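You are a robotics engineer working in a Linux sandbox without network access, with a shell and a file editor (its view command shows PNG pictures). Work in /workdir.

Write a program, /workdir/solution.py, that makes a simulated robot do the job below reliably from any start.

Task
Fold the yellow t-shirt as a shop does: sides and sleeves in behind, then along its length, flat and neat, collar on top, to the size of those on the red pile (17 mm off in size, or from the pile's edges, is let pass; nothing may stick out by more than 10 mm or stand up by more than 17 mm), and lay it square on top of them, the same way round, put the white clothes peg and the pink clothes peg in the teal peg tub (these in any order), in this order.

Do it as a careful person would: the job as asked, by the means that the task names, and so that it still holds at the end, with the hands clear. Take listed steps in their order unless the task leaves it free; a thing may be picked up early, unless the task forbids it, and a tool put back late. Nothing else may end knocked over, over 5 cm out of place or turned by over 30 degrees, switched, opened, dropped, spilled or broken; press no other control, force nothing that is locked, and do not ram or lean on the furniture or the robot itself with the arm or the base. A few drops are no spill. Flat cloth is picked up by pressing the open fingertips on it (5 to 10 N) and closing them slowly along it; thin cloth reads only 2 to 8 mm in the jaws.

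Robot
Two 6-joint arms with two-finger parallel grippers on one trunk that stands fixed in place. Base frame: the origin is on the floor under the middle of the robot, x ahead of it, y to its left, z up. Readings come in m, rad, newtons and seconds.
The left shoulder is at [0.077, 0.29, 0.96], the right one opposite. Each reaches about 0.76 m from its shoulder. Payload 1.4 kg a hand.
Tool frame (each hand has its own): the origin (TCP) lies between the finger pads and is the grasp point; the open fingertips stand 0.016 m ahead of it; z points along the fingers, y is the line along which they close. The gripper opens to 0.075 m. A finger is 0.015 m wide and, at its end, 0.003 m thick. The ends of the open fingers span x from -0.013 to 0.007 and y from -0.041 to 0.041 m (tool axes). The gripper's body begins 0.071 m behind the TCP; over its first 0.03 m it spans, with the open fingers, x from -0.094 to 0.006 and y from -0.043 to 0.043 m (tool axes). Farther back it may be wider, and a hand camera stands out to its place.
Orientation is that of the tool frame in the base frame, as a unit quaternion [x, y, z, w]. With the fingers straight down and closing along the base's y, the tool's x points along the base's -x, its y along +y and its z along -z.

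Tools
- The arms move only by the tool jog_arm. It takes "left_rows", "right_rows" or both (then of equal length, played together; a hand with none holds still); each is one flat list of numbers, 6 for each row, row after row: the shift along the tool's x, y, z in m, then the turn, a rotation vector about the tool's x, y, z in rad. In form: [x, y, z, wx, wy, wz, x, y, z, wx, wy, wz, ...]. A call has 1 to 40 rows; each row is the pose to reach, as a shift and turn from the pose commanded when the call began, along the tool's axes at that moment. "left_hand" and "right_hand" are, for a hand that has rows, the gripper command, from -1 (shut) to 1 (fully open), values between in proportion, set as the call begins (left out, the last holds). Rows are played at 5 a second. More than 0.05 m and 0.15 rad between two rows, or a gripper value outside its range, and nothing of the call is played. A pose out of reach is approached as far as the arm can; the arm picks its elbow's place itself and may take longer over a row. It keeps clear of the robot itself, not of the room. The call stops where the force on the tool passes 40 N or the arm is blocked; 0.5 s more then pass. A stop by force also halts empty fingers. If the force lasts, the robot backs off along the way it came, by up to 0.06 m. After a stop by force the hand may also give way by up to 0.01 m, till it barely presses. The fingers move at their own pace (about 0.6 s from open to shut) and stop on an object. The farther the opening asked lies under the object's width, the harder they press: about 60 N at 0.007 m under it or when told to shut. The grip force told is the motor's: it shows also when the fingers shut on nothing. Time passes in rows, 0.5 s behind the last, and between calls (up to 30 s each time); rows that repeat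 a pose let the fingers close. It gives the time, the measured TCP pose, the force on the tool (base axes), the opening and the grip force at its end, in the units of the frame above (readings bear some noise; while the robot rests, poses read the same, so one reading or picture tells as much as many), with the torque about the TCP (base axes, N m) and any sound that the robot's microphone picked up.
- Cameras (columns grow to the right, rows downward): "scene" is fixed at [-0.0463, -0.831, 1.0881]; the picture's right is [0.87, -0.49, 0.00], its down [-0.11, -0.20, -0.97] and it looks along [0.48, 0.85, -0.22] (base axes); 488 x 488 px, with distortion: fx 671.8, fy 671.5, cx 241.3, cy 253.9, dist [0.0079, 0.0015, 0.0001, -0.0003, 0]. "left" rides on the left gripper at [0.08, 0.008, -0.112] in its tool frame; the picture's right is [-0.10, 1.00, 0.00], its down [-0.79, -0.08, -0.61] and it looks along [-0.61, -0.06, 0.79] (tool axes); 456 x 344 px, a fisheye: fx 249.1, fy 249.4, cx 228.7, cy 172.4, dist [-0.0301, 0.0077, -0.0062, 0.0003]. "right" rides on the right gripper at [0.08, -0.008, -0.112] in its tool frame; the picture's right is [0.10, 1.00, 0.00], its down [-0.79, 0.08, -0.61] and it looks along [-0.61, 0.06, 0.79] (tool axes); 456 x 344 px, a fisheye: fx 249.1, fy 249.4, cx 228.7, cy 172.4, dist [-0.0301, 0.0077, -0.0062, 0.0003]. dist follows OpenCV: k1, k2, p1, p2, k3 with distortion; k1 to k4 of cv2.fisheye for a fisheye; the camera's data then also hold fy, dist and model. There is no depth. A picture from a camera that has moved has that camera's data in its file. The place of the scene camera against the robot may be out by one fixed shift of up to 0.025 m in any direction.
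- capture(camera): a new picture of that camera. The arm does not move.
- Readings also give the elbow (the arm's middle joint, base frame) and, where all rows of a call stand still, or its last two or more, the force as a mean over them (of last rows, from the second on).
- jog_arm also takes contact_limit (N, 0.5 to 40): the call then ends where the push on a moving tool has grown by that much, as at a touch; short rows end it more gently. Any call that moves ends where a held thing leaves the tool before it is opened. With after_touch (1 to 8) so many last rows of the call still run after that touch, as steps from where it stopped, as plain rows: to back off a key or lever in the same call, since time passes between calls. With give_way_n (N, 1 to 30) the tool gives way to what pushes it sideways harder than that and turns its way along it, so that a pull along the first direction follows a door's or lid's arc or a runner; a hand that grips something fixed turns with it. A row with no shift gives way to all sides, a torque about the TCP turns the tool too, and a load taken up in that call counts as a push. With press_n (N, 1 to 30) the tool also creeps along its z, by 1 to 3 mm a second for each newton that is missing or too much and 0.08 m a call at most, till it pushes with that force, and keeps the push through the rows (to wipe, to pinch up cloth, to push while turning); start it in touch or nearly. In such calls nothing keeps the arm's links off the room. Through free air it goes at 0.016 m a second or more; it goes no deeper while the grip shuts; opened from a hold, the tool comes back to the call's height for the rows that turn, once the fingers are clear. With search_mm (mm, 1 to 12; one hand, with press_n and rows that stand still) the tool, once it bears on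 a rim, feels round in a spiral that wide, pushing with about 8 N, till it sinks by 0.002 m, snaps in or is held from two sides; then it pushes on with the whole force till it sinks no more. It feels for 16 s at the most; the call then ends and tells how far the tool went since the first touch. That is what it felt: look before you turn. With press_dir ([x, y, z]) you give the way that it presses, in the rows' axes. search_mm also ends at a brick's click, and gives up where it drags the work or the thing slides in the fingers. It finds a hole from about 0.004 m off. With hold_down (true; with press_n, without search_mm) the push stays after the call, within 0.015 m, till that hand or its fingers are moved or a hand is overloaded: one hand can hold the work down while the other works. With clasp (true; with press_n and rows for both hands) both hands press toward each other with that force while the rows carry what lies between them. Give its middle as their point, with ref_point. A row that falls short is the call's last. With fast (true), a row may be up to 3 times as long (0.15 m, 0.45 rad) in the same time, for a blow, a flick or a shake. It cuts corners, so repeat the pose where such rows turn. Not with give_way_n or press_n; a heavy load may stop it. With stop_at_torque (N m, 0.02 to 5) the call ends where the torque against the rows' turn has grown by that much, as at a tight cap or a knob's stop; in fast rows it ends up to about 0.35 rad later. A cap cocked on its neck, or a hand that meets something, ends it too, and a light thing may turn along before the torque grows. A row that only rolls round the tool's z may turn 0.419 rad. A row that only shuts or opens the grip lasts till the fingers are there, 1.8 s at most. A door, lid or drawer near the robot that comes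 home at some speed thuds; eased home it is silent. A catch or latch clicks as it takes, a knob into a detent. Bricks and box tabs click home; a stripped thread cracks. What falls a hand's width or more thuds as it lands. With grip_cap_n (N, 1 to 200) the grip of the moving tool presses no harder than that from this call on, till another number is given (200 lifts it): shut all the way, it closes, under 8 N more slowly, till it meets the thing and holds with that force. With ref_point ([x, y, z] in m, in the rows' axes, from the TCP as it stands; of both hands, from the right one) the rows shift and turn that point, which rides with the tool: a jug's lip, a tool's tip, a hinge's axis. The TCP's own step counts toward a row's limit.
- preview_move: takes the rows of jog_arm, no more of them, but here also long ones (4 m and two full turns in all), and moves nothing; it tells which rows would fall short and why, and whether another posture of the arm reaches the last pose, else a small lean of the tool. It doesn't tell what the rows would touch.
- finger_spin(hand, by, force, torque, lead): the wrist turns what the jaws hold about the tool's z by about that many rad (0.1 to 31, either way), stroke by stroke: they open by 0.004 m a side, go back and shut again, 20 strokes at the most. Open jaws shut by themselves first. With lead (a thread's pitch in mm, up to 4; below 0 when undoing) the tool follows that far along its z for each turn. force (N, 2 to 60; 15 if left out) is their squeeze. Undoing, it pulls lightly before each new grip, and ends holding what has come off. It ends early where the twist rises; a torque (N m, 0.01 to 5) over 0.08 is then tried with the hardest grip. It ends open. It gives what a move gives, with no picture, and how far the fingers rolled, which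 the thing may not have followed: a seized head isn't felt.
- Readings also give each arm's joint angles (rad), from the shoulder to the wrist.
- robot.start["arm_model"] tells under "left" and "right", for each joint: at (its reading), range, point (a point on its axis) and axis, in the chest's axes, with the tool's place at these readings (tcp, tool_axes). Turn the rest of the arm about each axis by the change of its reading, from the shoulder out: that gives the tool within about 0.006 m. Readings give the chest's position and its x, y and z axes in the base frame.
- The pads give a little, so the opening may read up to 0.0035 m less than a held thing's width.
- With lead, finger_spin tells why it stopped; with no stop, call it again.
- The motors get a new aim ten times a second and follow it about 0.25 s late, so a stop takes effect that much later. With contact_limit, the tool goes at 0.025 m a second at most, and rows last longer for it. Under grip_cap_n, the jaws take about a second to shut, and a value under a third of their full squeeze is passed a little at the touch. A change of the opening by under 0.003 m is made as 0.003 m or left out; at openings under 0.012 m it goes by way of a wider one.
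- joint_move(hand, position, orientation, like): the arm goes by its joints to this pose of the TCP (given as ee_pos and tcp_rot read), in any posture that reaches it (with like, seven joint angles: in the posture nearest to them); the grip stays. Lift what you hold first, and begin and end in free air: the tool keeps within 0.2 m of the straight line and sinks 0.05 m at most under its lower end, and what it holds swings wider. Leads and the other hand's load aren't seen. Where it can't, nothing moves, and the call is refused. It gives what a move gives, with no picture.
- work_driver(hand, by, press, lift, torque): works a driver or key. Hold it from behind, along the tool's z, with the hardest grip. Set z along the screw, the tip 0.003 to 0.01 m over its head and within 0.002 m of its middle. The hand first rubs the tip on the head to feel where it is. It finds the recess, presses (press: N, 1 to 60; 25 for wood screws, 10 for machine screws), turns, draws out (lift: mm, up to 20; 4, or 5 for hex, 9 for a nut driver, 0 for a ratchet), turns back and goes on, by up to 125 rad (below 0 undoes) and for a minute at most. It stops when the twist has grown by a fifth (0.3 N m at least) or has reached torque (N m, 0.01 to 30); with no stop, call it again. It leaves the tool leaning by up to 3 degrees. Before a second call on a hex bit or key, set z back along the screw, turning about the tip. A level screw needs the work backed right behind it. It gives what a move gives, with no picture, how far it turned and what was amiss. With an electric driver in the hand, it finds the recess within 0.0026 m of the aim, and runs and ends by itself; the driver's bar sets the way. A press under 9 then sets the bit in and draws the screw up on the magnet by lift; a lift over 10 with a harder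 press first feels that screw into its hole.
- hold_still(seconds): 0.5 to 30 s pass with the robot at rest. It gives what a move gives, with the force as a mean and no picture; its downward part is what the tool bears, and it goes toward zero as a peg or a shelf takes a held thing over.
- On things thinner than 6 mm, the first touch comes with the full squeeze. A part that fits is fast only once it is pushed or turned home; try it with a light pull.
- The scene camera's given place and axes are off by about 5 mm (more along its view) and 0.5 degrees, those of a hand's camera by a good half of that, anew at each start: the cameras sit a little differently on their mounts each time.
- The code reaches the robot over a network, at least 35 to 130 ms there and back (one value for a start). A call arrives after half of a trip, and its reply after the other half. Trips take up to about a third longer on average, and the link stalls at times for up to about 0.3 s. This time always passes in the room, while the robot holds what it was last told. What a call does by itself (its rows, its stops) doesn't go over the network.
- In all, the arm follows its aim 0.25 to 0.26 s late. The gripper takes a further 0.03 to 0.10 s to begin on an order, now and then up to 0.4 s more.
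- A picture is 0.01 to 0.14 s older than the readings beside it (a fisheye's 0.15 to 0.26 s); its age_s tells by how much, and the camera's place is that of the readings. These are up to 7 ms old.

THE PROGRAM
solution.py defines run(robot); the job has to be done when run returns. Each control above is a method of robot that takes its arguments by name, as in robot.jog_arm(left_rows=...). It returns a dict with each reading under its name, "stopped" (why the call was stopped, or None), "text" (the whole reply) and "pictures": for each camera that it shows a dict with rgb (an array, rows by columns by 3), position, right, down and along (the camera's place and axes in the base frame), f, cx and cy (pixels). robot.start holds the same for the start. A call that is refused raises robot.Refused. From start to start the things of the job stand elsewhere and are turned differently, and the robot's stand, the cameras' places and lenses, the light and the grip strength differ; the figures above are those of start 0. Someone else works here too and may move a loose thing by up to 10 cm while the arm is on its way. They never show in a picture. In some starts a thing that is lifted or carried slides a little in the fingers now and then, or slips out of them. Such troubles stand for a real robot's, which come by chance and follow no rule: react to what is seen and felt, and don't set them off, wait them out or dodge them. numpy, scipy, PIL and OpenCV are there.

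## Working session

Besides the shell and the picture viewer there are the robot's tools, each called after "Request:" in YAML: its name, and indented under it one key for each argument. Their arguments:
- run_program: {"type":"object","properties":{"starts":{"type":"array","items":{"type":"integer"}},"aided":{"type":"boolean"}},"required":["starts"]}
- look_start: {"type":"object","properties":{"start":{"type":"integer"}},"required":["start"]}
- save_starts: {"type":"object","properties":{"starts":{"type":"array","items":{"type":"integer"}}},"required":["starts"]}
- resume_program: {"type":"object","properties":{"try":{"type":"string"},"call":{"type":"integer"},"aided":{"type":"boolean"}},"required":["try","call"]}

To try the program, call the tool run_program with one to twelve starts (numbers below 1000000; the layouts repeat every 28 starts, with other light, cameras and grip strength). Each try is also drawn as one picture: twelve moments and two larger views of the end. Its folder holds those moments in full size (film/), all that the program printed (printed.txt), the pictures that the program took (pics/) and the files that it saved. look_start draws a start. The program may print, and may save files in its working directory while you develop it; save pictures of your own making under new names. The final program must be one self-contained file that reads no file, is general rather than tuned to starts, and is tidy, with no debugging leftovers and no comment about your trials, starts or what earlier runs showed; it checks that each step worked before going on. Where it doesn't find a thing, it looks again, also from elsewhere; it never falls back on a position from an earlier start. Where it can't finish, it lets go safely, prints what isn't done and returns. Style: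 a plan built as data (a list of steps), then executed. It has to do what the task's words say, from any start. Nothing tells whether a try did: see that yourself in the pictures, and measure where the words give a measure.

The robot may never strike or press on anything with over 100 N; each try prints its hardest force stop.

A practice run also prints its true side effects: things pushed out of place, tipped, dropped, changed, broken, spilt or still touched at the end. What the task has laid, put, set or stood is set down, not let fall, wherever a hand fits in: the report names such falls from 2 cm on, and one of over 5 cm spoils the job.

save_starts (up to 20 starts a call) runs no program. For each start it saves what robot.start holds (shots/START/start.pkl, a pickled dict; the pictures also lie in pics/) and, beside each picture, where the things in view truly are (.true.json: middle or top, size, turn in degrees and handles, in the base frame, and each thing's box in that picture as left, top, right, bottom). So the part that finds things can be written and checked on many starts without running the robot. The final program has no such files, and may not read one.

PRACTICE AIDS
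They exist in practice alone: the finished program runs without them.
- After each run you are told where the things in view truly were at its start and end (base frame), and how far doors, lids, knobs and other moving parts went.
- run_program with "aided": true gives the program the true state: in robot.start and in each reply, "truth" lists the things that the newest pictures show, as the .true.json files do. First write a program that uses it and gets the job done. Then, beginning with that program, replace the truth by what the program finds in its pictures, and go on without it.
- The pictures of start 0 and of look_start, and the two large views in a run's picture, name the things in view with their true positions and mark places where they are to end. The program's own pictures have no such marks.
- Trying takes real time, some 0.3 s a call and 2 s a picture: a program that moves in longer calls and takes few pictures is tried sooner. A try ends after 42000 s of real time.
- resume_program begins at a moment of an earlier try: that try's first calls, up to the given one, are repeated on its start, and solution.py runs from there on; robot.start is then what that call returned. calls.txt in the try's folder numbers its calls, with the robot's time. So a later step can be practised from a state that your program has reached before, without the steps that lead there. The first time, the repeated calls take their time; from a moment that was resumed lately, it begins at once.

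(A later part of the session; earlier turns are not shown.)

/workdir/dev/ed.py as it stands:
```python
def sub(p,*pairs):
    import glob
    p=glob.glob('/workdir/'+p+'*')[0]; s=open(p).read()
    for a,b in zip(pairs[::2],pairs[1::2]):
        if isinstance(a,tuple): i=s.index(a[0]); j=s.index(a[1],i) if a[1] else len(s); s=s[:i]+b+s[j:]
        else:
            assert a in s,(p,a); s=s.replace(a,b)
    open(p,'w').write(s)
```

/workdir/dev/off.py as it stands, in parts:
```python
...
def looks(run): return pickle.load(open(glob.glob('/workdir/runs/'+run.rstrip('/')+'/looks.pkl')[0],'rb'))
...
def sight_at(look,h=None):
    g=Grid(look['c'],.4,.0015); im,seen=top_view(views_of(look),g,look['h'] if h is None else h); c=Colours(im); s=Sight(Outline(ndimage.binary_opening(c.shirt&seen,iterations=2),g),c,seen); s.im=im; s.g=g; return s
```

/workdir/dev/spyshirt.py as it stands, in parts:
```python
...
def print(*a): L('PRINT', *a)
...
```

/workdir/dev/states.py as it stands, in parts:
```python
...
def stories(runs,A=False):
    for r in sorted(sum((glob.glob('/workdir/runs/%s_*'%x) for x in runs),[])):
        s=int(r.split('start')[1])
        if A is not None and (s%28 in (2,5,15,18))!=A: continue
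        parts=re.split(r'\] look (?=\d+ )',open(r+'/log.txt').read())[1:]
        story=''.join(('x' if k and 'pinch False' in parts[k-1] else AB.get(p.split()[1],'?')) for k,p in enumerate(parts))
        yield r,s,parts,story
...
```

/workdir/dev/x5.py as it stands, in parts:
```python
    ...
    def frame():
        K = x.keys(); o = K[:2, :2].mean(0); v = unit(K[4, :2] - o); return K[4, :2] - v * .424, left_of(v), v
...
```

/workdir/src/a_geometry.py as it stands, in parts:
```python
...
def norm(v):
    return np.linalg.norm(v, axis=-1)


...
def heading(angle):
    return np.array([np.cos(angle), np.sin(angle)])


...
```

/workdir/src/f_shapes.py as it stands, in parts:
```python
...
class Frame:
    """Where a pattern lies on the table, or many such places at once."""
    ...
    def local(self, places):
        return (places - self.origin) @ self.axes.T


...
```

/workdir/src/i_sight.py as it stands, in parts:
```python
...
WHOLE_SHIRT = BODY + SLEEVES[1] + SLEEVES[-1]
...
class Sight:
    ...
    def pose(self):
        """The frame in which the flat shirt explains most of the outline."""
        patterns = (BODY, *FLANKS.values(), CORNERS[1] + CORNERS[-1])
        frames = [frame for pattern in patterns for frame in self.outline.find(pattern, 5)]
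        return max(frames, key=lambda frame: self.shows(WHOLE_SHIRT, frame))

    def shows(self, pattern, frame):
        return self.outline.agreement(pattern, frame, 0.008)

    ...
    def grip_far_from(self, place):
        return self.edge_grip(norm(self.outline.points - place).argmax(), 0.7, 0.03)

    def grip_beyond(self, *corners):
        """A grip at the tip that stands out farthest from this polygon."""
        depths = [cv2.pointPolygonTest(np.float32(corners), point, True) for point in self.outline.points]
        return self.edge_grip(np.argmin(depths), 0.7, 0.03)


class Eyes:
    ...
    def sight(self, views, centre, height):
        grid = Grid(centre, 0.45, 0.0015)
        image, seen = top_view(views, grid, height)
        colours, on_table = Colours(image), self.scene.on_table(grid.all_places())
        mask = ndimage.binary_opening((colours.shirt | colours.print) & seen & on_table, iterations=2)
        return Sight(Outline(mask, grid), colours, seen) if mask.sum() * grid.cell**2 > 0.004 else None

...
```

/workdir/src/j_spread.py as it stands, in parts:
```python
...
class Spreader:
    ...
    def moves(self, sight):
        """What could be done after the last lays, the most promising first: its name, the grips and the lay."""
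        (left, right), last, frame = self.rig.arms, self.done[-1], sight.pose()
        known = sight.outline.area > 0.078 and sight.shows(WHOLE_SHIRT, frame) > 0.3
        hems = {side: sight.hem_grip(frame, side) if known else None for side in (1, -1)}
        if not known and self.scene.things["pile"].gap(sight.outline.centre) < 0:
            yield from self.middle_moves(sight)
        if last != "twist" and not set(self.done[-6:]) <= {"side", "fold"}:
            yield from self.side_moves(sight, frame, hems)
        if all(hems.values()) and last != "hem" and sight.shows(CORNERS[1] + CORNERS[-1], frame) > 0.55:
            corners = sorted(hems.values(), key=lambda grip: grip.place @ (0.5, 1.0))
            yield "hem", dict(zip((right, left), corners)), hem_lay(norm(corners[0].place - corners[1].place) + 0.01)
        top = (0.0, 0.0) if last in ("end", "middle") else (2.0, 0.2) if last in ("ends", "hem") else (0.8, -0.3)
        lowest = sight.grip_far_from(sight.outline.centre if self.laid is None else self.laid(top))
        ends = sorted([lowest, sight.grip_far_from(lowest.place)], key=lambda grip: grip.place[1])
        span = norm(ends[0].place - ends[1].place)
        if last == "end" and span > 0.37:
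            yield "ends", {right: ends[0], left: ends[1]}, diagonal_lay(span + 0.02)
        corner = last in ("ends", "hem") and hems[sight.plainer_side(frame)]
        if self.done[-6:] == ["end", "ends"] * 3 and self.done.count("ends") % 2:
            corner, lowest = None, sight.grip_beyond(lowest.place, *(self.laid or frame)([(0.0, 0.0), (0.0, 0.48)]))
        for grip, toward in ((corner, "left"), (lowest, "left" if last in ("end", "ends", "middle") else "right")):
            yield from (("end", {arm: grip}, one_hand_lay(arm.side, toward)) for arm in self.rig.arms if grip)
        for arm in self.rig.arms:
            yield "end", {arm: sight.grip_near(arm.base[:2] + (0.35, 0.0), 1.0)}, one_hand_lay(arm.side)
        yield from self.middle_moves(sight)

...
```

View /workdir/pics/tmp.png

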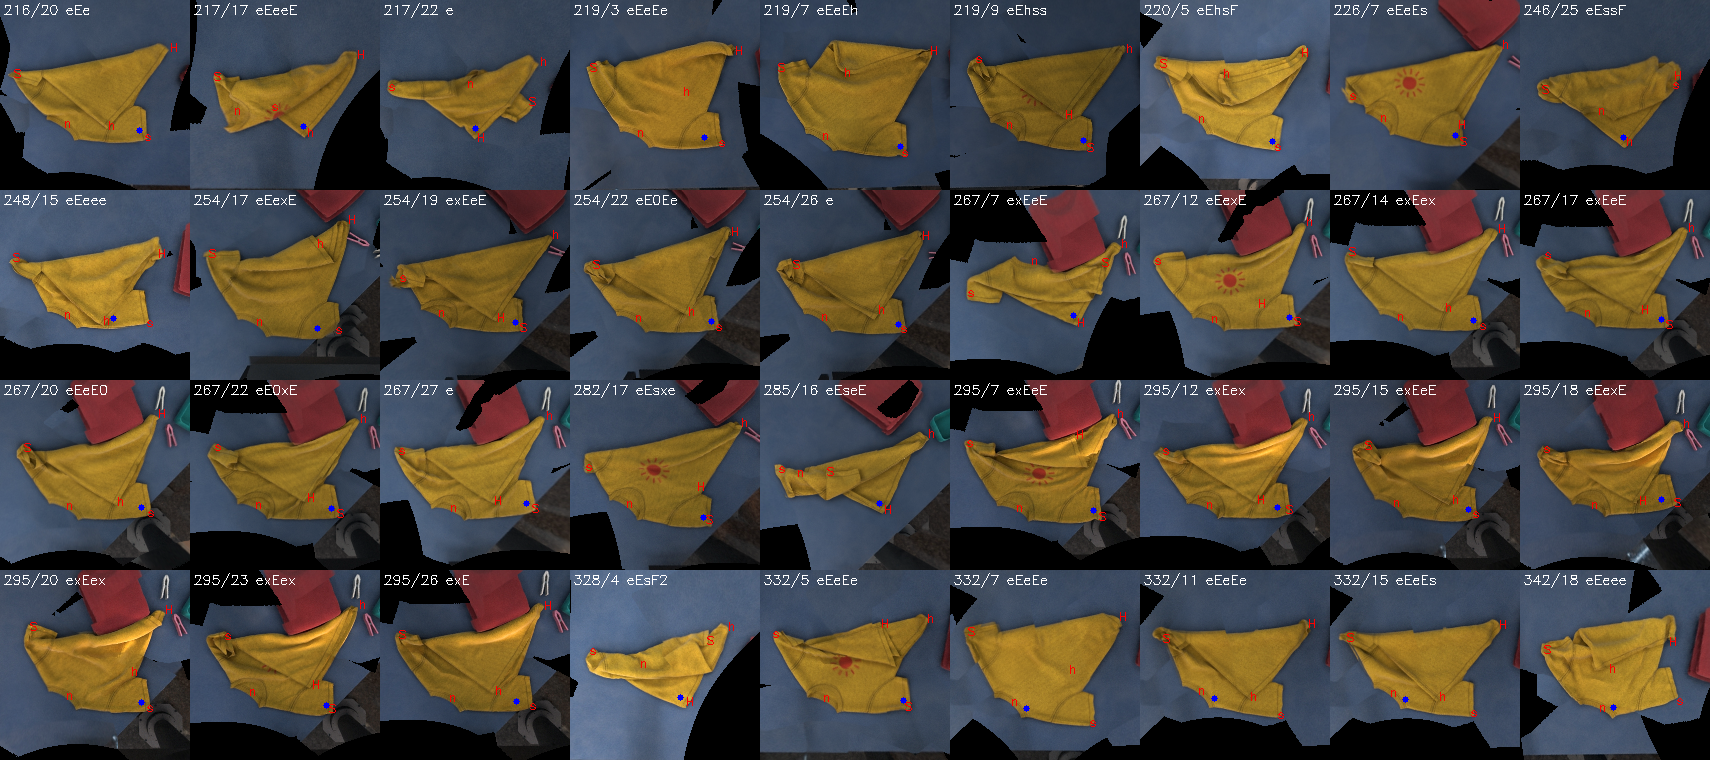

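```bash
cd /workdir; cat > dev/diag3.py <<'E'
import sys; argv=sys.argv
exec(open('/workdir/dev/states.py').read().split("if __name__")[0])
R=[x for x in pickle.load(open('/tmp/diag.pkl','rb')) if x[4].startswith('e') and x[0][:3]>='054']
S={r[-12:]:(r,parts,story) for r,s,parts,story in stories(['054','055','056','068'],None)}
out=[];cur=None
for x in R:
    r,parts,story=S[x[0]]
    if cur!=r: Ls=pickle.load(open(r+'/looks.pkl','rb')); cur=r
    k=x[1]+1; A=sight_at(Ls[k]); m=re.findall(r'lay (\[.*\]) (\S+)',parts[k-1])
    if not m: continue
    laid=Frame(eval(m[-1][0]),float(m[-1][1])); low=A.grip_far_from(laid(2.0,.2)); K=np.array(Ls[k]['K'][:5])[:,:2]; d=norm(K-low.place+.02*heading(low.closing)); d[:2]+=.015
    f=A.pose(); out.append(('hhssn'[d.argmin()],x[2],round(-laid.local(low.place)[0],3),round(A.outline.area,3),round(A.shows(WHOLE_SHIRT,f),2),round(f.local(low.place)[1],2),x[0][-3:],k+1))
pickle.dump(out,open('/tmp/diag3.pkl','wb'))
for o in sorted(out): print('%s %s %.0f %.0f %.0f %.0f'%(o[0],o[1],o[2]*1000,o[3]*1000,o[4]*100,o[5]*100),end=' | ')
E
timeout 550 python3 dev/diag3.py
```

```text
h -h 171 65 29 8 | h -h 230 68 35 3 | h -h 247 81 29 3 | h -n 257 90 26 16 | h h- 219 80 30 2 | h h- 230 64 32 3 | h hn 152 56 24 3 | h hn 178 68 24 20 | h hn 206 83 31 30 | h hn 216 86 40 2 | h hn 223 89 38 4 | h hn 247 74 34 2 | h hn 248 89 48 2 | h hs 192 66 34 2 | h hs 195 52 33 2 | h hs 196 56 27 3 | h hs 198 57 35 2 | h hs 202 56 30 3 | h hs 210 64 27 3 | h hs 211 80 37 36 | h hs 212 60 25 27 | h n- 180 65 25 3 | h n- 219 74 32 3 | h n- 222 69 29 9 | h n- 223 71 27 2 | h n- 227 70 35 3 | h n- 231 76 30 3 | h n- 235 73 27 2 | h n- 257 72 30 2 | h n- 260 91 25 25 | h nh 201 76 28 28 | h nh 204 84 34 31 | h nh 219 83 32 32 | h nh 221 87 38 3 | h nh 225 74 28 3 |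 h nh 226 75 33 8 | h nh 231 67 29 5 | h nh 232 80 32 5 | h nh 235 75 30 2 | h nh 257 86 32 2 | h s- 230 69 34 2 | h s- 232 79 29 42 | h sh 187 61 26 2 | h sh 187 70 29 3 | h sh 194 69 26 21 | h sh 198 63 23 42 | h sh 222 67 31 2 | h sh 236 68 39 3 | h ss 279 100 48 2 | h ss 288 99 46 3 | h ss 295 109 57 3 | h ss 300 108 49 3 | h ss 317 102 49 2 | h ss 327 103 35 2 | n hs 223 94 39 41 | n sh 113 45 26 2 | n ss 137 55 27 41 | n ss 153 52 24 40 | s -h 233 82 28 4 | s -h 240 71 34 31 | s -h 245 84 28 32 | s -h 245 85 30 2 | s h- 226 72 28 5 | s h- 279 79 29 4 | s hn 190 62 32 31 | s hn 201 70 25 32 | s hs 238 86 36 31 | s hs 240 76 46 33 | s hs 247 88 41 31 | s hs 247 93 50 31 | s hs 252 87 44 30 | s hs 257 82 48 31 | s hs 260 89 46 31 | s hs 265 87 45 31 | s hs 273 86 49 32 | s hs 273 91 48 31 | s hs 273 105 41 33 | s hs 275 83 50 31 | s hs 276 81 47 31 | s hs 277 89 44 32 | s hs 277 93 47 31 | s hs 279 100 53 31 | s hs 281 89 51 32 | s hs 283 87 37 32 | s hs 286 82 38 31 | s hs 287 83 37 33 | s hs 287 88 49 32 | s hs 290 85 35 33 | s hs 292 111 52 32 | s hs 294 90 45 33 | s hs 294 120 59 31 | s hs 298 86 45 32 | s hs 307 91 48 32 | s hs 310 101 48 34 | s nh 224 75 32 37 | s nh 236 87 29 2 | s nh 256 69 24 25 | s nh 259 80 28 6 | s s- 196 64 26 3 | s s- 321 100 35 31 | s s- 349 106 40 31 | s sh 190 65 23 19 | s sh 204 75 26 10 | s sh 205 83 28 21 | s sh 218 64 24 3 | s sh 235 74 24 11 | s sh 243 74 39 30 | s sh 256 86 45 31 | s sh 259 74 26 31 | s sh 263 81 35 32 | s sh 265 94 48 31 | s sh 266 94 47 31 | s sh 267 80 34 32 | s sh 268 93 49 31 | s sh 270 70 32 3 | s sh 271 94 47 31 | s sh 280 91 45 32 | s sh 282 94 44 32 | s sh 284 86 33 31 | s sh 284 87 38 32 | s sh 286 86 29 31 | s sh 312 108 53 32 | s ss 279 77 39 32 | 
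```

```bash
cd /workdir; python3 - <<'E'
exec(open('dev/ed.py').read())
sub('src/j',('''        if self.done[-6:] == ["end", "ends"] * 3''','''            yield from (("end"'''),
'''        by_sleeve = last not in ("end", "ends", "middle") or known and frame.local(lowest.place)[1] > 0.25
        if not by_sleeve and self.done[-6:] == ["end", "ends"] * 3 and self.done.count("ends") % 2:
            corner, by_sleeve = None, True
            lowest = sight.grip_beyond(lowest.place, *(self.laid or frame)([(0.0, 0.0), (0.0, 0.48)]))
        for grip, toward in ((corner, "left"), (lowest, "right" if by_sleeve else "left")):
''')
E
sed -n 1,64p src/e_*.py; sed -n 86,206p src/e_*.py
```

```text
# ---------------------------------------------------------------- planning the arms' postures

BALLS = np.array([0.02, 0.03, 0.03, 0.05, 0.038, 0.027, 0.016, 0.048, 0.046, 0.06, 0.048, 0.045, 0.05, 0.04, 0.04, 0.04])
TRANSIT_ROWS, HOVER_HEIGHTS, HOVER_ASIDE = 7, (0.085, 0.05, 0.025, 0.01), (0.06, 0.025, 0.0, 0.0)
TOUCH_ROW = TRANSIT_ROWS + len(HOVER_HEIGHTS)
OPEN_ROW, HOLD_ROW = TOUCH_ROW + 1, TOUCH_ROW + 2


def bodies(base, q):
    """For many postures at once: the fingertips, the tool's y and z axes, and the centres of the arm's BALLS."""
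    swing, lift, bend, tilt, yaw, roll = np.moveaxis(q[..., None], -2, 0)
    out = np.concatenate([np.cos(swing), np.sin(swing), 0 * swing], -1)
    side = out[..., [1, 0, 2]] * [-1, 1, 0]

    def ray(angle):
        return np.sin(angle) * out + np.cos(angle) * UP

    elbow = base + SHOULDER * out + UPPER_ARM * ray(lift)
    knuckle = elbow + FOREARM * ray(lift + bend + FOREARM_BEND)
    back, ahead, under = -ray(lift + bend), ray(lift + bend + tilt), ray(lift + bend + tilt + np.pi / 2)
    wrist = knuckle + WRIST * ahead
    across, z = np.cos(yaw) * side + np.sin(yaw) * ahead, np.cos(yaw) * ahead - np.sin(yaw) * side
    x, y = np.cos(roll) * under + np.sin(roll) * across, np.cos(roll) * across - np.sin(roll) * under
    tip = wrist + TIP[0] * x + TIP[2] * z
    roots = tip - 0.03 * x - 0.07 * z
    return tip, y, z, np.stack([
        tip - 0.008 * x - 0.035 * z, roots + 0.033 * y, roots - 0.033 * y, wrist + 0.082 * z, wrist + 0.04 * z,
        tip + 0.08 * x - 0.13 * z, tip + 0.035 * x - 0.13 * z, wrist, wrist - 0.045 * under, knuckle,
        knuckle + 0.08 * back, knuckle + 0.16 * back, knuckle + 0.24 * back,
        *(base + share * (elbow - base) for share in (0.25, 0.5, 0.75))], -2)


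class Block:
    """An upright box that the arms keep clear of."""

    def __init__(self, centre, turn, half, top):
        self.centre, self.turn, self.half, self.top = np.asarray(centre, float), turn, np.asarray(half, float), top

    def beyond(self, places):
        return abs((np.asarray(places)[..., :2] - self.centre) @ rot_z(self.turn)[:2, :2]) - self.half

    def gap(self, places):
        """Signed distance of places (x, y) or points (x, y, z)."""
        over = self.beyond(places)
        if np.shape(places)[-1] == 3:
            over = np.concatenate([over, places[..., 2:] - self.top], -1)
        return norm(np.maximum(over, 0)) + np.minimum(over.max(-1), 0)


TRUNK = [Block((0.0, 0.0), 0.0, (0.158, 0.445), 0.897), Block((0.0, 0.0), 0.0, (0.03, 0.03), 2.0)]


class Grasp:
    """How the open fingers take hold, and the `least` that they then hold.

    They touch down with `force`, `slide` on over the table, and shut while the hand moves on by `scoop`. To let go they
    open by `release`. The hand gives other things a `berth`.
    """

    def __init__(self, opening, force, least, release, scoop=0.0, slide=0.0, berth=0.012):
        self.opening, self.force, self.least, self.release = opening, force, least, release
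        self.scoop, self.slide, self.berth = scoop, slide, berth


        first, inward = np.r_[np.zeros(HOLD_ROW, int), :len(self.places)], heading(self.closing[0])
        way = Way(*(v[first] for v in (self.places, self.closing, self.twist, self.lean, self.tilt, self.slack)))
        way.places[:HOLD_ROW] -= grasp.scoop * np.r_[inward * np.cos(self.lean[0]), np.sin(self.lean[0])]
        way.places[:OPEN_ROW, :2] -= grasp.slide * inward
        way.places[:TOUCH_ROW, 2] += np.r_[[0.15] * TRANSIT_ROWS, HOVER_HEIGHTS]
        way.places[TRANSIT_ROWS:TOUCH_ROW, 1] += side * np.array(HOVER_ASIDE)
        way.slack[TRANSIT_ROWS:TOUCH_ROW] += 0.2 * np.array(HOVER_ASIDE)
        way.twist[:TRANSIT_ROWS] = way.tilt[:TRANSIT_ROWS] = way.slack[:TRANSIT_ROWS] = 9.0
        return way


class Course:
    """Joint tracks along the hands' ways that keep within the joints' ranges and clear of everything.

    With a `grasp`, they begin with the approach that it needs.
    """

    def __init__(self, ways, blocks, grasp=None):
        self.arms, self.blocks, self.grasp = list(ways), blocks, grasp
        self.ways = [way.with_approach(grasp, arm.sign * (len(ways) - 1)) if grasp else way for arm, way in ways.items()]
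        self.length, self.row = len(self.ways[0].places), HOLD_ROW if grasp else 0
        rows = np.arange(self.length)[:, None]
        self.transit = (rows < TRANSIT_ROWS) & bool(grasp)
        self.berth = np.r_[0.012, 0.012, [grasp.berth if grasp else 0.012] * 7] + 0.02 * self.transit
        self.level = (rows == TOUCH_ROW) & bool(grasp and not grasp.slide)
        self.pressing = self.level & bool(grasp and grasp.force)
        self.stiffness = np.where((rows > TOUCH_ROW) & (rows <= HOLD_ROW) & self.pressing.any(), 200.0, 25.0)
        self.start = np.concatenate([arm.aim + arm.joint_error(arm.aim) for arm in self.arms])
        self.idle = [bodies(arm.partner.base, arm.partner.aim)[3] for arm in self.arms]
        guesses = itertools.product(*(self.guesses(arm, way) for arm, way in zip(self.arms, self.ways)))
        rough = min((self.improve(np.hstack(guess), 7) for guess in guesses), key=lambda result: result[0])
        self.cost, q = self.improve(rough[1], 25)
        jumps = np.diff(q[self.row:], axis=0, prepend=q[[self.row]] if grasp else self.start[None])
        between_rows = self.strains((q + np.r_[q[:1], q[:-1]]) / 2)[0][:, -len(BALLS):] * ~self.transit
        self.fault = max(abs(self.strains(q)[0]).max(), abs(jumps).max() / 0.12, 0.7 * between_rows.max())
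        self.sound = self.fault < 5
        self.tracks = {arm: np.array([row - arm.joint_error(row) for row in q[:, 6 * i:6 * i + 6]])
                       for i, arm in enumerate(self.arms)}

    def part(self, rows):
        return {arm: np.array([np.interp(rows, np.arange(self.length), joint) for joint in track.T]).T
                for arm, track in self.tracks.items()}

    def guesses(self, arm, way):
        bearings = np.unwrap([arm.bearing(p) for p in way.places])
        rolls = np.unwrap(bearings + np.pi / 2 - way.closing, period=np.pi) * (way.twist.min() < 3)
        wanted = (rolls.max() + rolls.min()) / 2 if self.grasp else rolls[0] - arm.aim[5]
        rolls -= np.pi * np.round(wanted / np.pi)
        other = rolls - np.pi * np.sign(rolls.mean() + 1e-9)
        leans = np.clip((arm.distance(way.places) - 0.42) * 3, 0, 1.3) + 3 * np.maximum(way.places[:, 2] - 0.95, 0)
        options = [rolls] + [other] * bool(self.grasp and abs(other).max() < 2.4)
        if way.lean.min() > 1.2:
            sides = (-1, 1) if self.grasp else np.sign(arm.aimed_pose()[1][2:, 1])
            bearings, leans, options = way.closing, way.lean, np.outer(sides, np.full(self.length, np.pi / 2))
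        if not self.grasp:
            yield np.tile(arm.aim, (self.length, 1))
        for option in options:
            q = np.array([inverse(arm.base, p, tool_frame(bearing, min(lean, 1.7), roll))
                          for p, bearing, lean, roll in zip(way.places, bearings, leans, np.clip(option, -1.9, 1.9))])
            if self.grasp:
                q[:TRANSIT_ROWS] = np.linspace(arm.aim, q[0], TRANSIT_ROWS + 1)[1:]
            yield np.clip(q, JOINT_LOW + 0.1, JOINT_HIGH)

    def strains(self, q):
        """What must hold and what is only wished for, each scaled so that 1 is slight."""
        musts, wishes, balls = [], [], []
        for i, (arm, way) in enumerate(zip(self.arms, self.ways)):
            joints = q[..., 6 * i:6 * i + 6]
            read = joints - arm.error[:6]
            tip, y, z, centres = bodies(arm.base + arm.error[22:25], joints)
            balls.append(np.stack([centres, bodies(arm.base, read)[3]]))
            hand = balls[-1][..., 1:10, :]
            gaps = [block.gap(hand[0]) - self.berth for block in self.blocks] + [block.gap(hand[1]) - 0.032 for block in TRUNK]
            gaps = np.min(gaps + [hand[0][..., 2] - TABLE - 0.002, norm(hand[1] - arm.base) - 0.082], 0) - BALLS[1:10]
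            musts += [(tip - way.places) / way.slack[:, None], np.minimum(gaps, 0) / 0.002,
                      np.maximum(TABLE + 0.1 - tip[..., 2:], 0) * self.transit / 0.005,
                      (read - np.clip(read, JOINT_LOW, JOINT_HIGH)) / 0.005, y[..., 2:] * self.level / 0.015,
                      np.maximum(z[..., 2:] + 0.69, 0) * self.pressing / 0.01,
                      np.maximum(0.85 - read[..., 2:3], 0) * self.pressing / 0.06]
            astray = y[..., 0] * np.sin(way.closing) - y[..., 1] * np.cos(way.closing)
            wishes += [np.stack([astray, 0.7 * (y * way.pointing).sum(-1)], -1) / way.twist[:, None],
                       (z - way.pointing) / way.tilt[:, None], np.maximum(1.2 - read[..., 2:3], 0) / 0.35]
        one, other = (balls + self.idle)[:2]
        gaps = (norm(one[..., None, :] - other[..., None, :, :]) - BALLS - BALLS[:, None]).min((0, -1))
        musts.append(np.maximum(0.028 + 0.05 * self.transit - gaps, 0) / 0.002)
        wishes.append(np.maximum(0.06 - gaps, 0) / 0.03)
        return np.concatenate(musts, -1), np.concatenate(wishes, -1)

    def improve(self, q, rounds):
        """Damped Gauss-Newton on the strains and on the tracks' roughness."""
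        count, width = q.shape
        stiffness, damping = np.r_[self.stiffness, [[0.0]]], 30.0

        def cost_of(track):
            steps = np.diff(track, axis=0, prepend=self.start[None])
            return sum((part**2).sum() for part in self.strains(track)) + (self.stiffness * steps**2).sum()

        cost = cost_of(q)
        for _ in range(rounds):
            strain = np.concatenate(self.strains(q + 1e-5 * np.eye(width + 1, width, -1)[:, None]), -1)
            change = ((strain[1:] - strain[0]) * 1e5).transpose(1, 0, 2)
            steps = np.diff(q, axis=0, prepend=self.start[None], append=q[-1:])
            slope = (change @ strain[0][..., None])[..., 0] - np.diff(stiffness * steps, axis=0)
            squares, bands = change @ change.transpose(0, 2, 1), np.zeros((width + 1, count, width))
            for k in range(width):
                bands[k, :, :width - k] = np.diagonal(squares, k, 1, 2)
            bands[width] = -stiffness[1:]
            diagonal = bands[0] + stiffness[:-1] + stiffness[1:]
            for _ in range(6):
                bands[0] = diagonal + damping
                trial = q - solveh_banded(bands.reshape(width + 1, -1), slope.ravel(), lower=True).reshape(q.shape)
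                gain = cost - cost_of(trial)
                damping *= 0.4 if gain > 0 else 8
                if gain > 0:
                    q, cost = trial, cost - gain
                    break
            if gain < 0.02:
                break
        return cost, q
```

```bash
cd /workdir; cat src/h_*.py; sed -n 10,22p runs/068_start327/log.txt | cut -c1-200; ls runs/068_start327; grep -n "scene/" dev/*.py | cut -c1-160 | head -5
```

```text
# ---------------------------------------------------------------- taking hold and letting go

HOLDS_CLOTH = 0.0008
PINCH = Grasp(0.036, 7.0, HOLDS_CLOTH, 0.018, scoop=0.018, berth=0.028)
WIDE_PINCH = Grasp(0.052, 7.0, 0.0014, 0.028, scoop=0.026, berth=0.024)


def worry(margin, scale=0.02):
    """A cost that is 1 with no margin left and fades as the margin grows."""
    return np.logaddexp(0, -margin / scale)**2 / np.log(2)**2


def station(place, height, closing, twist, lean=0.0, tilt=0.8):
    return (*place, height, closing, twist, lean, tilt)


def ways_through(stations, step):
    """Ways through stations (x, y, height, closing, twist, lean, tilt); all hands pass their n-th station together."""
    stations = {arm: np.array(rows, float) for arm, rows in stations.items()}
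    lengths = np.max([norm(np.diff(rows * [1, 1, 1, 0.06, 0, 0.08, 0], axis=0)) for rows in stations.values()], 0)
    along = np.r_[0, np.cumsum((lengths + 1e-6) / step)]
    marks = np.linspace(0, along[-1], int(np.ceil(along[-1])) + 1)
    ways = {}
    for arm, rows in stations.items():
        x, y, height, closing, twist, lean, tilt = (np.interp(marks, along, column) for column in rows.T)
        ways[arm] = Way(np.c_[x, y, TABLE + height], closing, twist, lean, tilt)
    return ways


class Hands:
    """Pinches, carries and lets go."""

    def __init__(self, rig, scene):
        self.rig, self.scene = rig, scene

    def plan(self, options, grasp=PINCH, but=None):
        """The course for the first of these sets of ways that the arms can follow, or None."""
        self.rig.rest(*self.rig.arms)
        for ways in options:
            course = Course(ways, self.scene.blocks(but), grasp)
            if course.sound and (but or self.clears_pegs(course)) and self.rig.allows(course.tracks):
                return course
        return None

    def clears_pegs(self, course):
        spread = 0.0 if course.grasp.slide else course.grasp.opening / 2
        return all(min(peg.gap(way.places).min(), peg.gap(way.places[TOUCH_ROW]) - spread) > 0.012
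                   for name, peg in self.scene.things.items() if name in PEGS for way in course.ways)

    def take(self, course):
        """Sets the open fingertips down, presses and shuts them; True if each hand then holds enough."""
        rig, arms, grasp = self.rig, course.arms, course.grasp
        self.scene.shirt_views = []
        slide = np.linspace(TOUCH_ROW, OPEN_ROW, 1 + round(grasp.slide / 0.008))
        descent = np.r_[TRANSIT_ROWS + 1:OPEN_ROW, TOUCH_ROW, slide]
        pushes = grasp.force * np.r_[np.zeros(len(HOVER_HEIGHTS)), 0.4, np.ones(len(slide))]
        press = 0.0 if grasp.slide else grasp.force
        if (rig.play(course.part(np.r_[:TRANSIT_ROWS + 1]), dict.fromkeys(arms, grasp.opening))
                and rig.play(course.part(descent), push=pushes)
                and rig.play(course.part([OPEN_ROW + 0.5]), dict.fromkeys(arms, grasp.opening / 2), press)
                and rig.play(course.part([HOLD_ROW] * 2), dict.fromkeys(arms, 0.0), press)
                and min(arm.width for arm in arms) >= grasp.least):
            for arm in arms:
                arm.holding = True
            return True
        self.let_go(arms, grasp.opening, grasp.slide)
        return False

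    def advance(self, course, row):
        """Plays the course forward or backward to this row; False if the robot broke off."""
        rows = np.linspace(course.row, row, abs(row - course.row) + 1).round().astype(int)
        arrived = len(rows) == 1 or self.rig.play(course.part(rows[1:]))
        off = sum(norm(track - arm.read) for arm, track in course.part(rows).items())
        course.row = row if arrived else rows[off.argmin()]
        return arrived

    def follow(self, course, row=-1):
        """Goes on along the course as long as all hands hold; True if they still do at this row."""
        for _ in range(3):
            arrived = self.advance(course, row % course.length)
            if min(arm.width for arm in course.arms) < HOLDS_CLOTH:
                break
            if arrived:
                return True
        return False

    def set_down(self, course):
        """Takes whatever is still held to the end of the course, and lets go there."""
        any(self.advance(course, course.length - 1) for _ in range(3))
        self.let_go(course.arms, course.grasp.release, course.grasp.slide, [way.pointing[-1] for way in course.ways])

    def let_go(self, arms, opening, slide=0.0, pointings=(-UP, -UP)):
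        """Opens the fingers and draws them out: level by `slide`, along themselves, up and apart.

        Fingers that lean against their wanted `pointings` lie over the cloth; they leave forward and so turn it out.
        """
        ways = {}
        for arm, wanted in zip(arms, pointings):
            arm.holding, (p, tool) = False, arm.aimed_pose()
            out = unit(UP - wanted) if tool[:2, 2] @ wanted[:2] < -0.1 else -tool[:, 2]
            level = p - np.outer(np.r_[0, 0, 0.015:slide:0.015], unit(tool[:, 2] * [1, 1, 0]))
            away = level[-1] + np.outer([0.006, 0.02, 0.04, 0.05, 0.05], out) * (0.4 if slide else 1.0)
            away += np.c_[np.zeros(5), np.multiply([0, 0, 0, 0.02, 0.06], arm.sign * (len(arms) - 1)),
                          [0, 0.002, 0.015, 0.05, 0.07]]
            ways[arm] = Way.like(np.r_[level, away], tool, np.r_[[0.001] * len(level), 0.002, 0.003, 0.005, 0.01, 0.015])
        self.rig.play(Course(ways, self.scene.blocks(*PEGS)).tracks, dict.fromkeys(arms, opening))
        for arm in arms:
            if not arm.in_step:
                self.rig.recover(arm)
        self.rig.grip(dict.fromkeys(arms, 0.0), 2)
        for arm in [arm for arm in arms if arm.width > HOLDS_CLOTH]:
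            self.shake_off(arm)

    def shake_off(self, arm):
        """Shakes the open fingers, ever higher up, till neither their width nor the camera tells of cloth on them."""
        self.rig.rest(arm.partner)
        place = arm.aimed_pose()[0][:2]
        for height in (0.15, 0.22, 0.3, 0.3, 0.3):
            place = arm.within_reach(place, height + 0.15)
            q = np.clip(arm.joints_for(above(place, height), tool_frame(arm.bearing(place), 0.5)), JOINT_LOW, JOINT_HIGH)
            self.rig.swing({arm: q}, {arm: JAW_OPEN})
            self.rig.play({arm: q + np.outer([1, 1, -1, -1] * 3 + [0], (0.0, 0.06, 0.0, 0.0, 0.12, 0.15))})
            view = self.rig.view_from(arm, np.maximum(q - (0, 0, 0, 1.0, 0, 0), JOINT_LOW))
            if arm.width < HOLDS_CLOTH and Colours(view.image()).shirt[AT_FINGERTIPS].mean() < 0.03:
                return
        raise Trouble("the shirt clings to the fingers")


[122|122|c106]   pinch True [18.7] [[-0.0, 2.0, 0.0]]
[125|126|c107]   follow True [18.7] [[-1.0, 1.0, 51.0]]
[128|127|c109]   follow True [18.5] [[-2.0, 0.0, -0.0]]
[128|127|c109]   open from [18.5]
[133|132|c113]   at white peg [0.475, -0.339] 0.85
[135|134|c115]   at pink peg [0.414, -0.109] -0.19
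[136|136|c116]   course r 33 54 1.9 
[141|142|c121]   pinch True [18.5] [[-2.0, 0.0, 1.0]]
[144|146|c122]   follow True [18.3] [[-2.0, 1.0, 67.0]]
[147|148|c124]   follow True [18.5] [[4.0, -1.0, 17.0]]
[147|148|c124]   open from [18.5]
[152|153|c128]   at pink peg [0.696, -0.339] -0.09
[152|153|c128] STEP spread the shirt
calls.txt
film
film.png
log.txt
look01.png
look02.png
look03.png
look04.png
look05.png
look06.png
look07.png
look08.png
look09.png
look10.png
look11.png
look12.png
look13.png
look14.png
look15.png
look16.png
look17.png
look18.png
look19.png
look20.png
look21.png
look22.png
look23.png
look24.png
looks.pkl
pics
printed.txt
side10.png
side13.png
side21.png
side24.png
solution.py
dev/mock.py:41:    pickle.dump((fo.packet.frame.origin,fo.packet.frame.turn),open('/workdir/dev/scene/p%d.pk'%n,'wb'))
dev/mock2.py:5:    sc=scene_of(n); rig=sc.rig; hands=Hands(rig,sc); f=Frame(*pickle.load(open('/workdir/dev/scene/p%d.pk'%n,'rb')))
dev/off.py:25:    sc=Scene(_RIG[0]); D = pickle.load(open('/workdir/dev/scene/%d.pkl' % n, 'rb')); sc.rig.left.error, sc.rig.right.error = D['errors']; sc.surve
dev/parks.py:3:for f in sorted(glob.glob('/workdir/dev/scene/*.pkl'),key=lambda f:int(os.path.basename(f)[:-4])):
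dev/res.py:13:    if os.path.exists('/workdir/dev/scene/%d.pkl' % START):
```

```bash
cd /workdir; cat src/l_*.py
```

```text
# ---------------------------------------------------------------- onto the pile

WEDGE = Grasp(0.072, 1.5, 0.004, 0.05, slide=0.078)
WEDGE_HEIGHT, WEDGE_LEAN, WEDGE_INSET = 0.036, 1.35, (-0.028, 0.052)
SQUARE = np.array([(-0.5, -0.5), (0.5, -0.5), (0.5, 0.5), (-0.5, 0.5)])

# The hauled packet, in its own frame: where it is held, the direction of its tail, and that in which it runs straight.
HOLD, TAIL, TRAIL = np.array([0.074, -0.081]), 2.3, -1.0
TRAIL_LENGTH, TWIST_GAIN, TAIL_AREA = 0.186, 5.7, 0.027
STEERING_KNOTS, BOARDING_LIFT = (0.0, 0.1, 0.2, 0.29, 0.38, 0.47, 0.6, 0.8), ((0.05, 0.1), (0.0, 0.04))
HAUL_STEP, HAUL_LEAN = 0.015, {1: 1.18, -1: WEDGE_LEAN}

# A look at the hauled packet, so far `short` of the end. Its tail should then lie at this `height`, so far `behind` the
# hand; of what it is off, these `shares` along and across remain in the end, and it tells of so much `turn` a metre.
Watch = collections.namedtuple("Watch", "short height behind shares turn")
WATCHES = (Watch(0.085, 0.03, 0.12, (0.25, 0.35), 2.5), Watch(0.015, 0.051, 0.14, (0.7, 0.25), 0.0))


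def excess(values, limit):
    return np.maximum(values - limit, 0)


class Haul:
    """The way on which the packet, trailing behind the hand like a cart, comes to lie square on the pile.

    As it boards, it heads for the pile's middle, for a pull off the middle would turn the topmost shirt. `start` has the
    hand's place and the packet's turn. The fingers point `entry` to the left of that turn, and at first by `twist` more.
    """

    def __init__(self, scene, arm, start, entry, twist=0.0, hold=HOLD):
        self.scene, self.arm, self.start, self.entry, self.twist, self.hold = scene, arm, start, entry, twist, hold
        distance, limits = norm(scene.pile(hold) - start.origin) + 0.001, np.array([1.5, 0.6, 0.6] + [1.35] * 6 + [1.65] * 2)
        guesses = ([distance] + [0] * 10, [distance + 0.25, -0.5, -0.2, -0.8, -0.3, 0, -1, -1, 0.7, 1, 1],
                   [distance + 0.65, -0.5, -0.1, -0.8, 0, -0.3, -0.6, -0.6, 0, 1.5, 1.5])
        best = min((least_squares(self.faults, guess, x_scale=[0.1, 0.3, 0.3] + [1] * 8, max_nfev=50,
                                  bounds=(np.r_[0, -limits[1:]], limits)) for guess in guesses), key=lambda fit: fit.cost)
        self.cost, self.length, (self.places, self.turns, self.pointings) = best.cost, best.x[0], self.trace(best.x)

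    def trace(self, controls):
        """From its length, the hand's twists and the steering: the hand's places, the packet's turns, the hand's turns."""
        gone = np.linspace(0, controls[0], 37)
        steps, to_go = np.diff(gone, prepend=0), gone[::-1]
        twists = np.interp(to_go, (0.0, 0.15, 0.3), (controls[2] / 3, controls[2], controls[1]))
        twists = self.twist + (twists - self.twist) * np.minimum(gone / 0.06, 1)
        steering = np.interp(to_go, STEERING_KNOTS, controls[3:])
        rates = np.sin(steering) / TRAIL_LENGTH + twists * np.interp(to_go, (0.02, 0.06), (0, TWIST_GAIN))
        turns = self.start.turn + np.cumsum(steps * rates)
        places = self.start.origin + np.cumsum((steps * heading(turns - steps * rates / 2 + TRAIL + steering)).T, 0)
        return places, turns, turns + self.entry + twists

    def faults(self, controls):
        pile, block, arm = self.scene.pile, self.scene.things["pile"], self.arm
        places, turns, pointings = self.trace(controls)
        corners = np.array([Frame(places, turns)(corner - self.hold) for corner in SQUARE * FOLDED])
        room = self.scene.room(corners.reshape(-1, 2), "pile").reshape(4, -1)
        rim = np.r_[corners, (corners + np.roll(corners, 1, 0)) / 2]
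        early = np.minimum(block.gap(rim) - 0.01, 0).min(0) * np.clip(block.gap(places) / 0.03, 0, 1)
        centres, wrists = corners.mean(0), places - 0.18 * heading(pointings).T
        levers = (left_of((centres - pile.origin).T).T * unit(np.gradient(centres, axis=0) + 1e-9)).sum(1)
        boarding = np.exp(-(block.gap(centres) / 0.03)**2)
        return np.r_[(corners[:, -1] - pile(SQUARE * FOLDED)).ravel() / 0.006, early / 0.02,
                     boarding**2 * excess(abs(levers), 0.05) / 0.006, boarding * excess(wrap(turns - pile.turn), 0.55) / 0.2,
                     controls / [0.3, 0.25, 0.13, 1.0, 1.1, 1.3, 1.4, 1.5, 1.5, 1.3, 1.3], np.diff(controls[3:]) / 1.5,
                     excess(abs(controls[3:5]), 0.3) / 0.19, excess(controls[-2:], 1.3) / 0.12, excess(arm.distance(wrists), 0.565) / 0.02,
                     excess(abs(wrap(pointings - angle_of((wrists - arm.base[:2]).T))), 1.5) / 0.2,
                     np.minimum(room - np.minimum(room[:, :1], 0.01), 0).min(0) / 0.036]

    def turn_at(self, short):
        return np.interp(self.length - short, np.linspace(0, self.length, len(self.turns)), self.turns)

    def ways(self, short=0.0, lift=0.0):
        """The way of the hand, now up by `lift`, till `short` before its end.

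        Held high, the packet drags less on the pile. The left hand's camera rides over the packet, so that hand leans less.
        """
        gone = np.linspace(0, self.length, len(self.places))
        gaps = np.minimum.accumulate(self.scene.things["pile"].gap(self.places))
        heights = np.interp(gaps, (0.05, 0.11), (1, 0)) * (PILE_HEIGHT + np.interp(gone[::-1], *BOARDING_LIFT))
        heights = np.r_[lift, np.minimum(heights, lift + gone)[1:]]
        leans = np.interp(gone + lift, (0.0, 0.04), (WEDGE_LEAN, HAUL_LEAN[self.arm.sign]))
        stations = np.array([station(place, WEDGE_HEIGHT + height, pointing, 0.1, lean, 0.1)
                             for place, height, pointing, lean in zip(self.places, heights, self.pointings, leans)])
        shortened = [np.interp(gone * (1 - short / self.length), gone, column) for column in stations.T]
        return ways_through({self.arm: np.transpose(shortened)}, HAUL_STEP)


class Stacker:
    """Takes the right corner of the fold between level fingers and draws the packet over the table and onto the pile."""

    def __init__(self, rig, scene, hands, eyes, folder):
        self.rig, self.scene, self.hands, self.eyes, self.folder = rig, scene, hands, eyes, folder

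    def tail_place(self, arm, tail, watch):
        """The middle of the packet's far part, in a frame that points from the hand to it; None if the hand hides it."""
        views = self.rig.look_at(arm.partner, disc(tail(watch.behind, 0.0), 0.14), 1)
        sight = self.eyes.sight(views, tail.origin, watch.height)
        if sight is None or tail.local(views[0].position[:2])[0] < 0.05:
            return None
        grid = sight.outline.grid
        cells, count = tail.local(grid.all_places()[sight.outline.mask > 0]), int(TAIL_AREA / grid.cell**2)
        return cells[np.argsort(-cells[:, 0])[:count]].mean(0) if len(cells) >= count else None

    def advance(self, arm, turn, entry, stray, short):
        """Hauls on till `short` of the end, the packet's tail lying off by `stray`; gives the packet's turn there."""
        place, tool = arm.aimed_pose()
        haul = Haul(self.scene, arm, Frame(place[:2], turn), entry, wrap(angle_of(tool[:, 2]) - entry - turn),
                    Frame(HOLD, TAIL)(-stray))
        short = min(short, 0.9 * haul.length)
        course = Course(haul.ways(short, place[2] - TABLE - WEDGE_HEIGHT), self.scene.blocks())
        if course.fault > 12 or not self.hands.follow(course):
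            raise Trouble("the folded shirt could not be drawn onto the pile")
        return haul.turn_at(short)

    def draw(self, arm, turn):
        """Goes in ever shorter legs, each planned anew from where the packet is seen to be."""
        entry, stray = wrap(angle_of(arm.aimed_pose()[1][:, 2]) - turn), np.zeros(2)
        for watch in WATCHES:
            turn = self.advance(arm, turn, entry, stray, watch.short)
            seen = self.tail_place(arm, Frame(arm.aimed_pose()[0][:2], turn + TAIL), watch)
            off = np.zeros(2) if seen is None else np.clip(seen - (watch.behind, 0.0) - stray, -0.03, 0.03)
            stray, turn, entry = stray + off * watch.shares, turn + off[1] * watch.turn, entry - off[1] * watch.turn
        self.advance(arm, turn, entry, stray, 0.0)

    def stack(self):
        self.scene.find_pile()
        packet = self.folder.measure(self.folder.packet.frame, 0.0)
        rim = packet.frame.local(packet.outline.points)
        corner = np.minimum(packet.size * SQUARE[1], rim[(rim @ SQUARE[1]).argmax()] + 0.004)
        start = Frame(packet.frame(corner + WEDGE_INSET), packet.frame.turn)
        hauls = [Haul(self.scene, arm, start, ALONG + askew) for askew in (0.15, -0.1, -0.35) for arm in self.rig.arms]
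        hauls.sort(key=lambda haul: haul.cost + (4 * (haul.entry - ALONG) + 5) * haul.arm.sign)
        arm = self.folder.take((haul.ways() for haul in hauls), WEDGE).arms[0]
        try:
            self.draw(arm, start.turn)
        finally:
            self.hands.let_go([arm], WEDGE.release, WEDGE.slide)


class Inspector:
    """Measures the folded shirt on the pile."""

    def __init__(self, rig, scene, folder):
        self.rig, self.scene, self.folder = rig, scene, folder

    def stoops(self):
        """Tracks that bring a hand's camera down to look level over the pile, each with its arm and its ease."""
        for arm, facing, side in itertools.product(self.rig.arms, np.arange(-2.4, 2.4, 0.1), (-1, 1)):
            tool = tool_frame(facing, 1.1, side * ALONG)
            place = self.scene.pile.origin - 0.31 * heading(facing - 0.44 * side) - (tool @ arm.mount[0])[:2]
            track = np.array([arm.joints_for(above(place, height), tool) for height in (0.16, 0.12, 0.08, 0.045, 0.027)])
            balls = bodies(arm.base, track + arm.error[:6])[3]
            gap = min((block.gap(balls) - BALLS)[:, :10].min() for block in self.scene.blocks() + TRUNK)
            ease = min(gap / 0.03, (track - JOINT_LOW).min() / 0.1, (JOINT_HIGH - track).min() / 0.1)
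            if ease > 1 and self.scene.on_table(place):
                yield arm, track, min(ease, 2) - abs(track[-1, 4])

    def thickness(self):
        """How high the packet stands above the pile; 0 where no camera can get down beside it."""
        if not (stoops := list(self.stoops())):
            return 0.0
        arm, track, _ = max(stoops, key=lambda stoop: stoop[2])
        self.rig.rest(*self.rig.arms)
        self.rig.swing({arm: track[0]}, {arm: 0.0}, floor=0.16)
        self.rig.play({arm: track}, settle=2)
        view, centre = self.rig.snap(arm), self.scene.pile.origin
        if not self.rig.play({arm: track[::-1]}):
            self.rig.recover(arm)
        heights = np.arange(0, 0.08, 0.0005)
        places = centre + np.outer(np.arange(-0.15, 0.15, 0.001), left_of(unit(centre - view.position[:2])))
        at = view.pixels(np.array([on_plane(places, PILE_HEIGHT + height) for height in heights])).astype(np.float32)
        colours = Colours(cv2.remap(view.image() * view.clear()[..., None], at, None, cv2.INTER_CUBIC).clip(0))
        patches = ndimage.label(ndimage.binary_opening(colours.shirt | colours.print, iterations=3))[0]
        return heights[(patches == 1 + np.bincount(patches.ravel())[1:].argmax()).any(1)].max() + 0.0025

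    def pile_shift(self):
        """How far red cloth shows outside the box that the pile filled before the packet came."""
        shift = 0.0
        for view in self.scene.shirt_views:
            things = Colours(view.image()).things
            red = np.argwhere(ndimage.binary_opening(things["pile"] & ~things["pink peg"] & view.clear(), iterations=2))
            if len(red):
                gaps = np.min([self.scene.things["pile"].gap(view.ground(red[:, ::-1], height))
                               for height in np.linspace(0, PILE_HEIGHT, 5)], 0)
                shift = max(shift, np.percentile(np.r_[0, gaps[gaps < 0.05]], 99))
        return shift

    def flaws(self, packet):
        """What may be amiss, each with the share that it takes of what is let pass."""
        pile = self.scene.pile
        rim = pile.local(packet.outline.points)
        yield "is not of the pile's size", abs([packet.size, packet.bounds] - FOLDED).max() / OFF_SIZE
        yield "lies off the pile's edges", abs([rim.max(0), -rim.min(0)] - FOLDED / 2).max() / OFF_SIZE
        yield "lies askew", abs(wrap(packet.frame.turn - pile.turn)) * norm(FOLDED / 2) / OFF_SIZE
        yield "has pushed the pile askew", self.pile_shift() / OFF_SIZE
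        yield "has a part that sticks out", (packet.bulge - 0.0015) / STICKING_OUT
        yield "has a part that stands up", (self.thickness() - FLAT_PACKET) / STANDING_UP

    def inspect(self):
        for flaw, share in self.flaws(self.folder.measure(self.scene.pile, PILE_HEIGHT)):
            if share > self.folder.leeway():
                raise Trouble(f"the folded shirt {flaw}")
        self.scene.things["pile"].top += FLAT_PACKET + STANDING_UP
```

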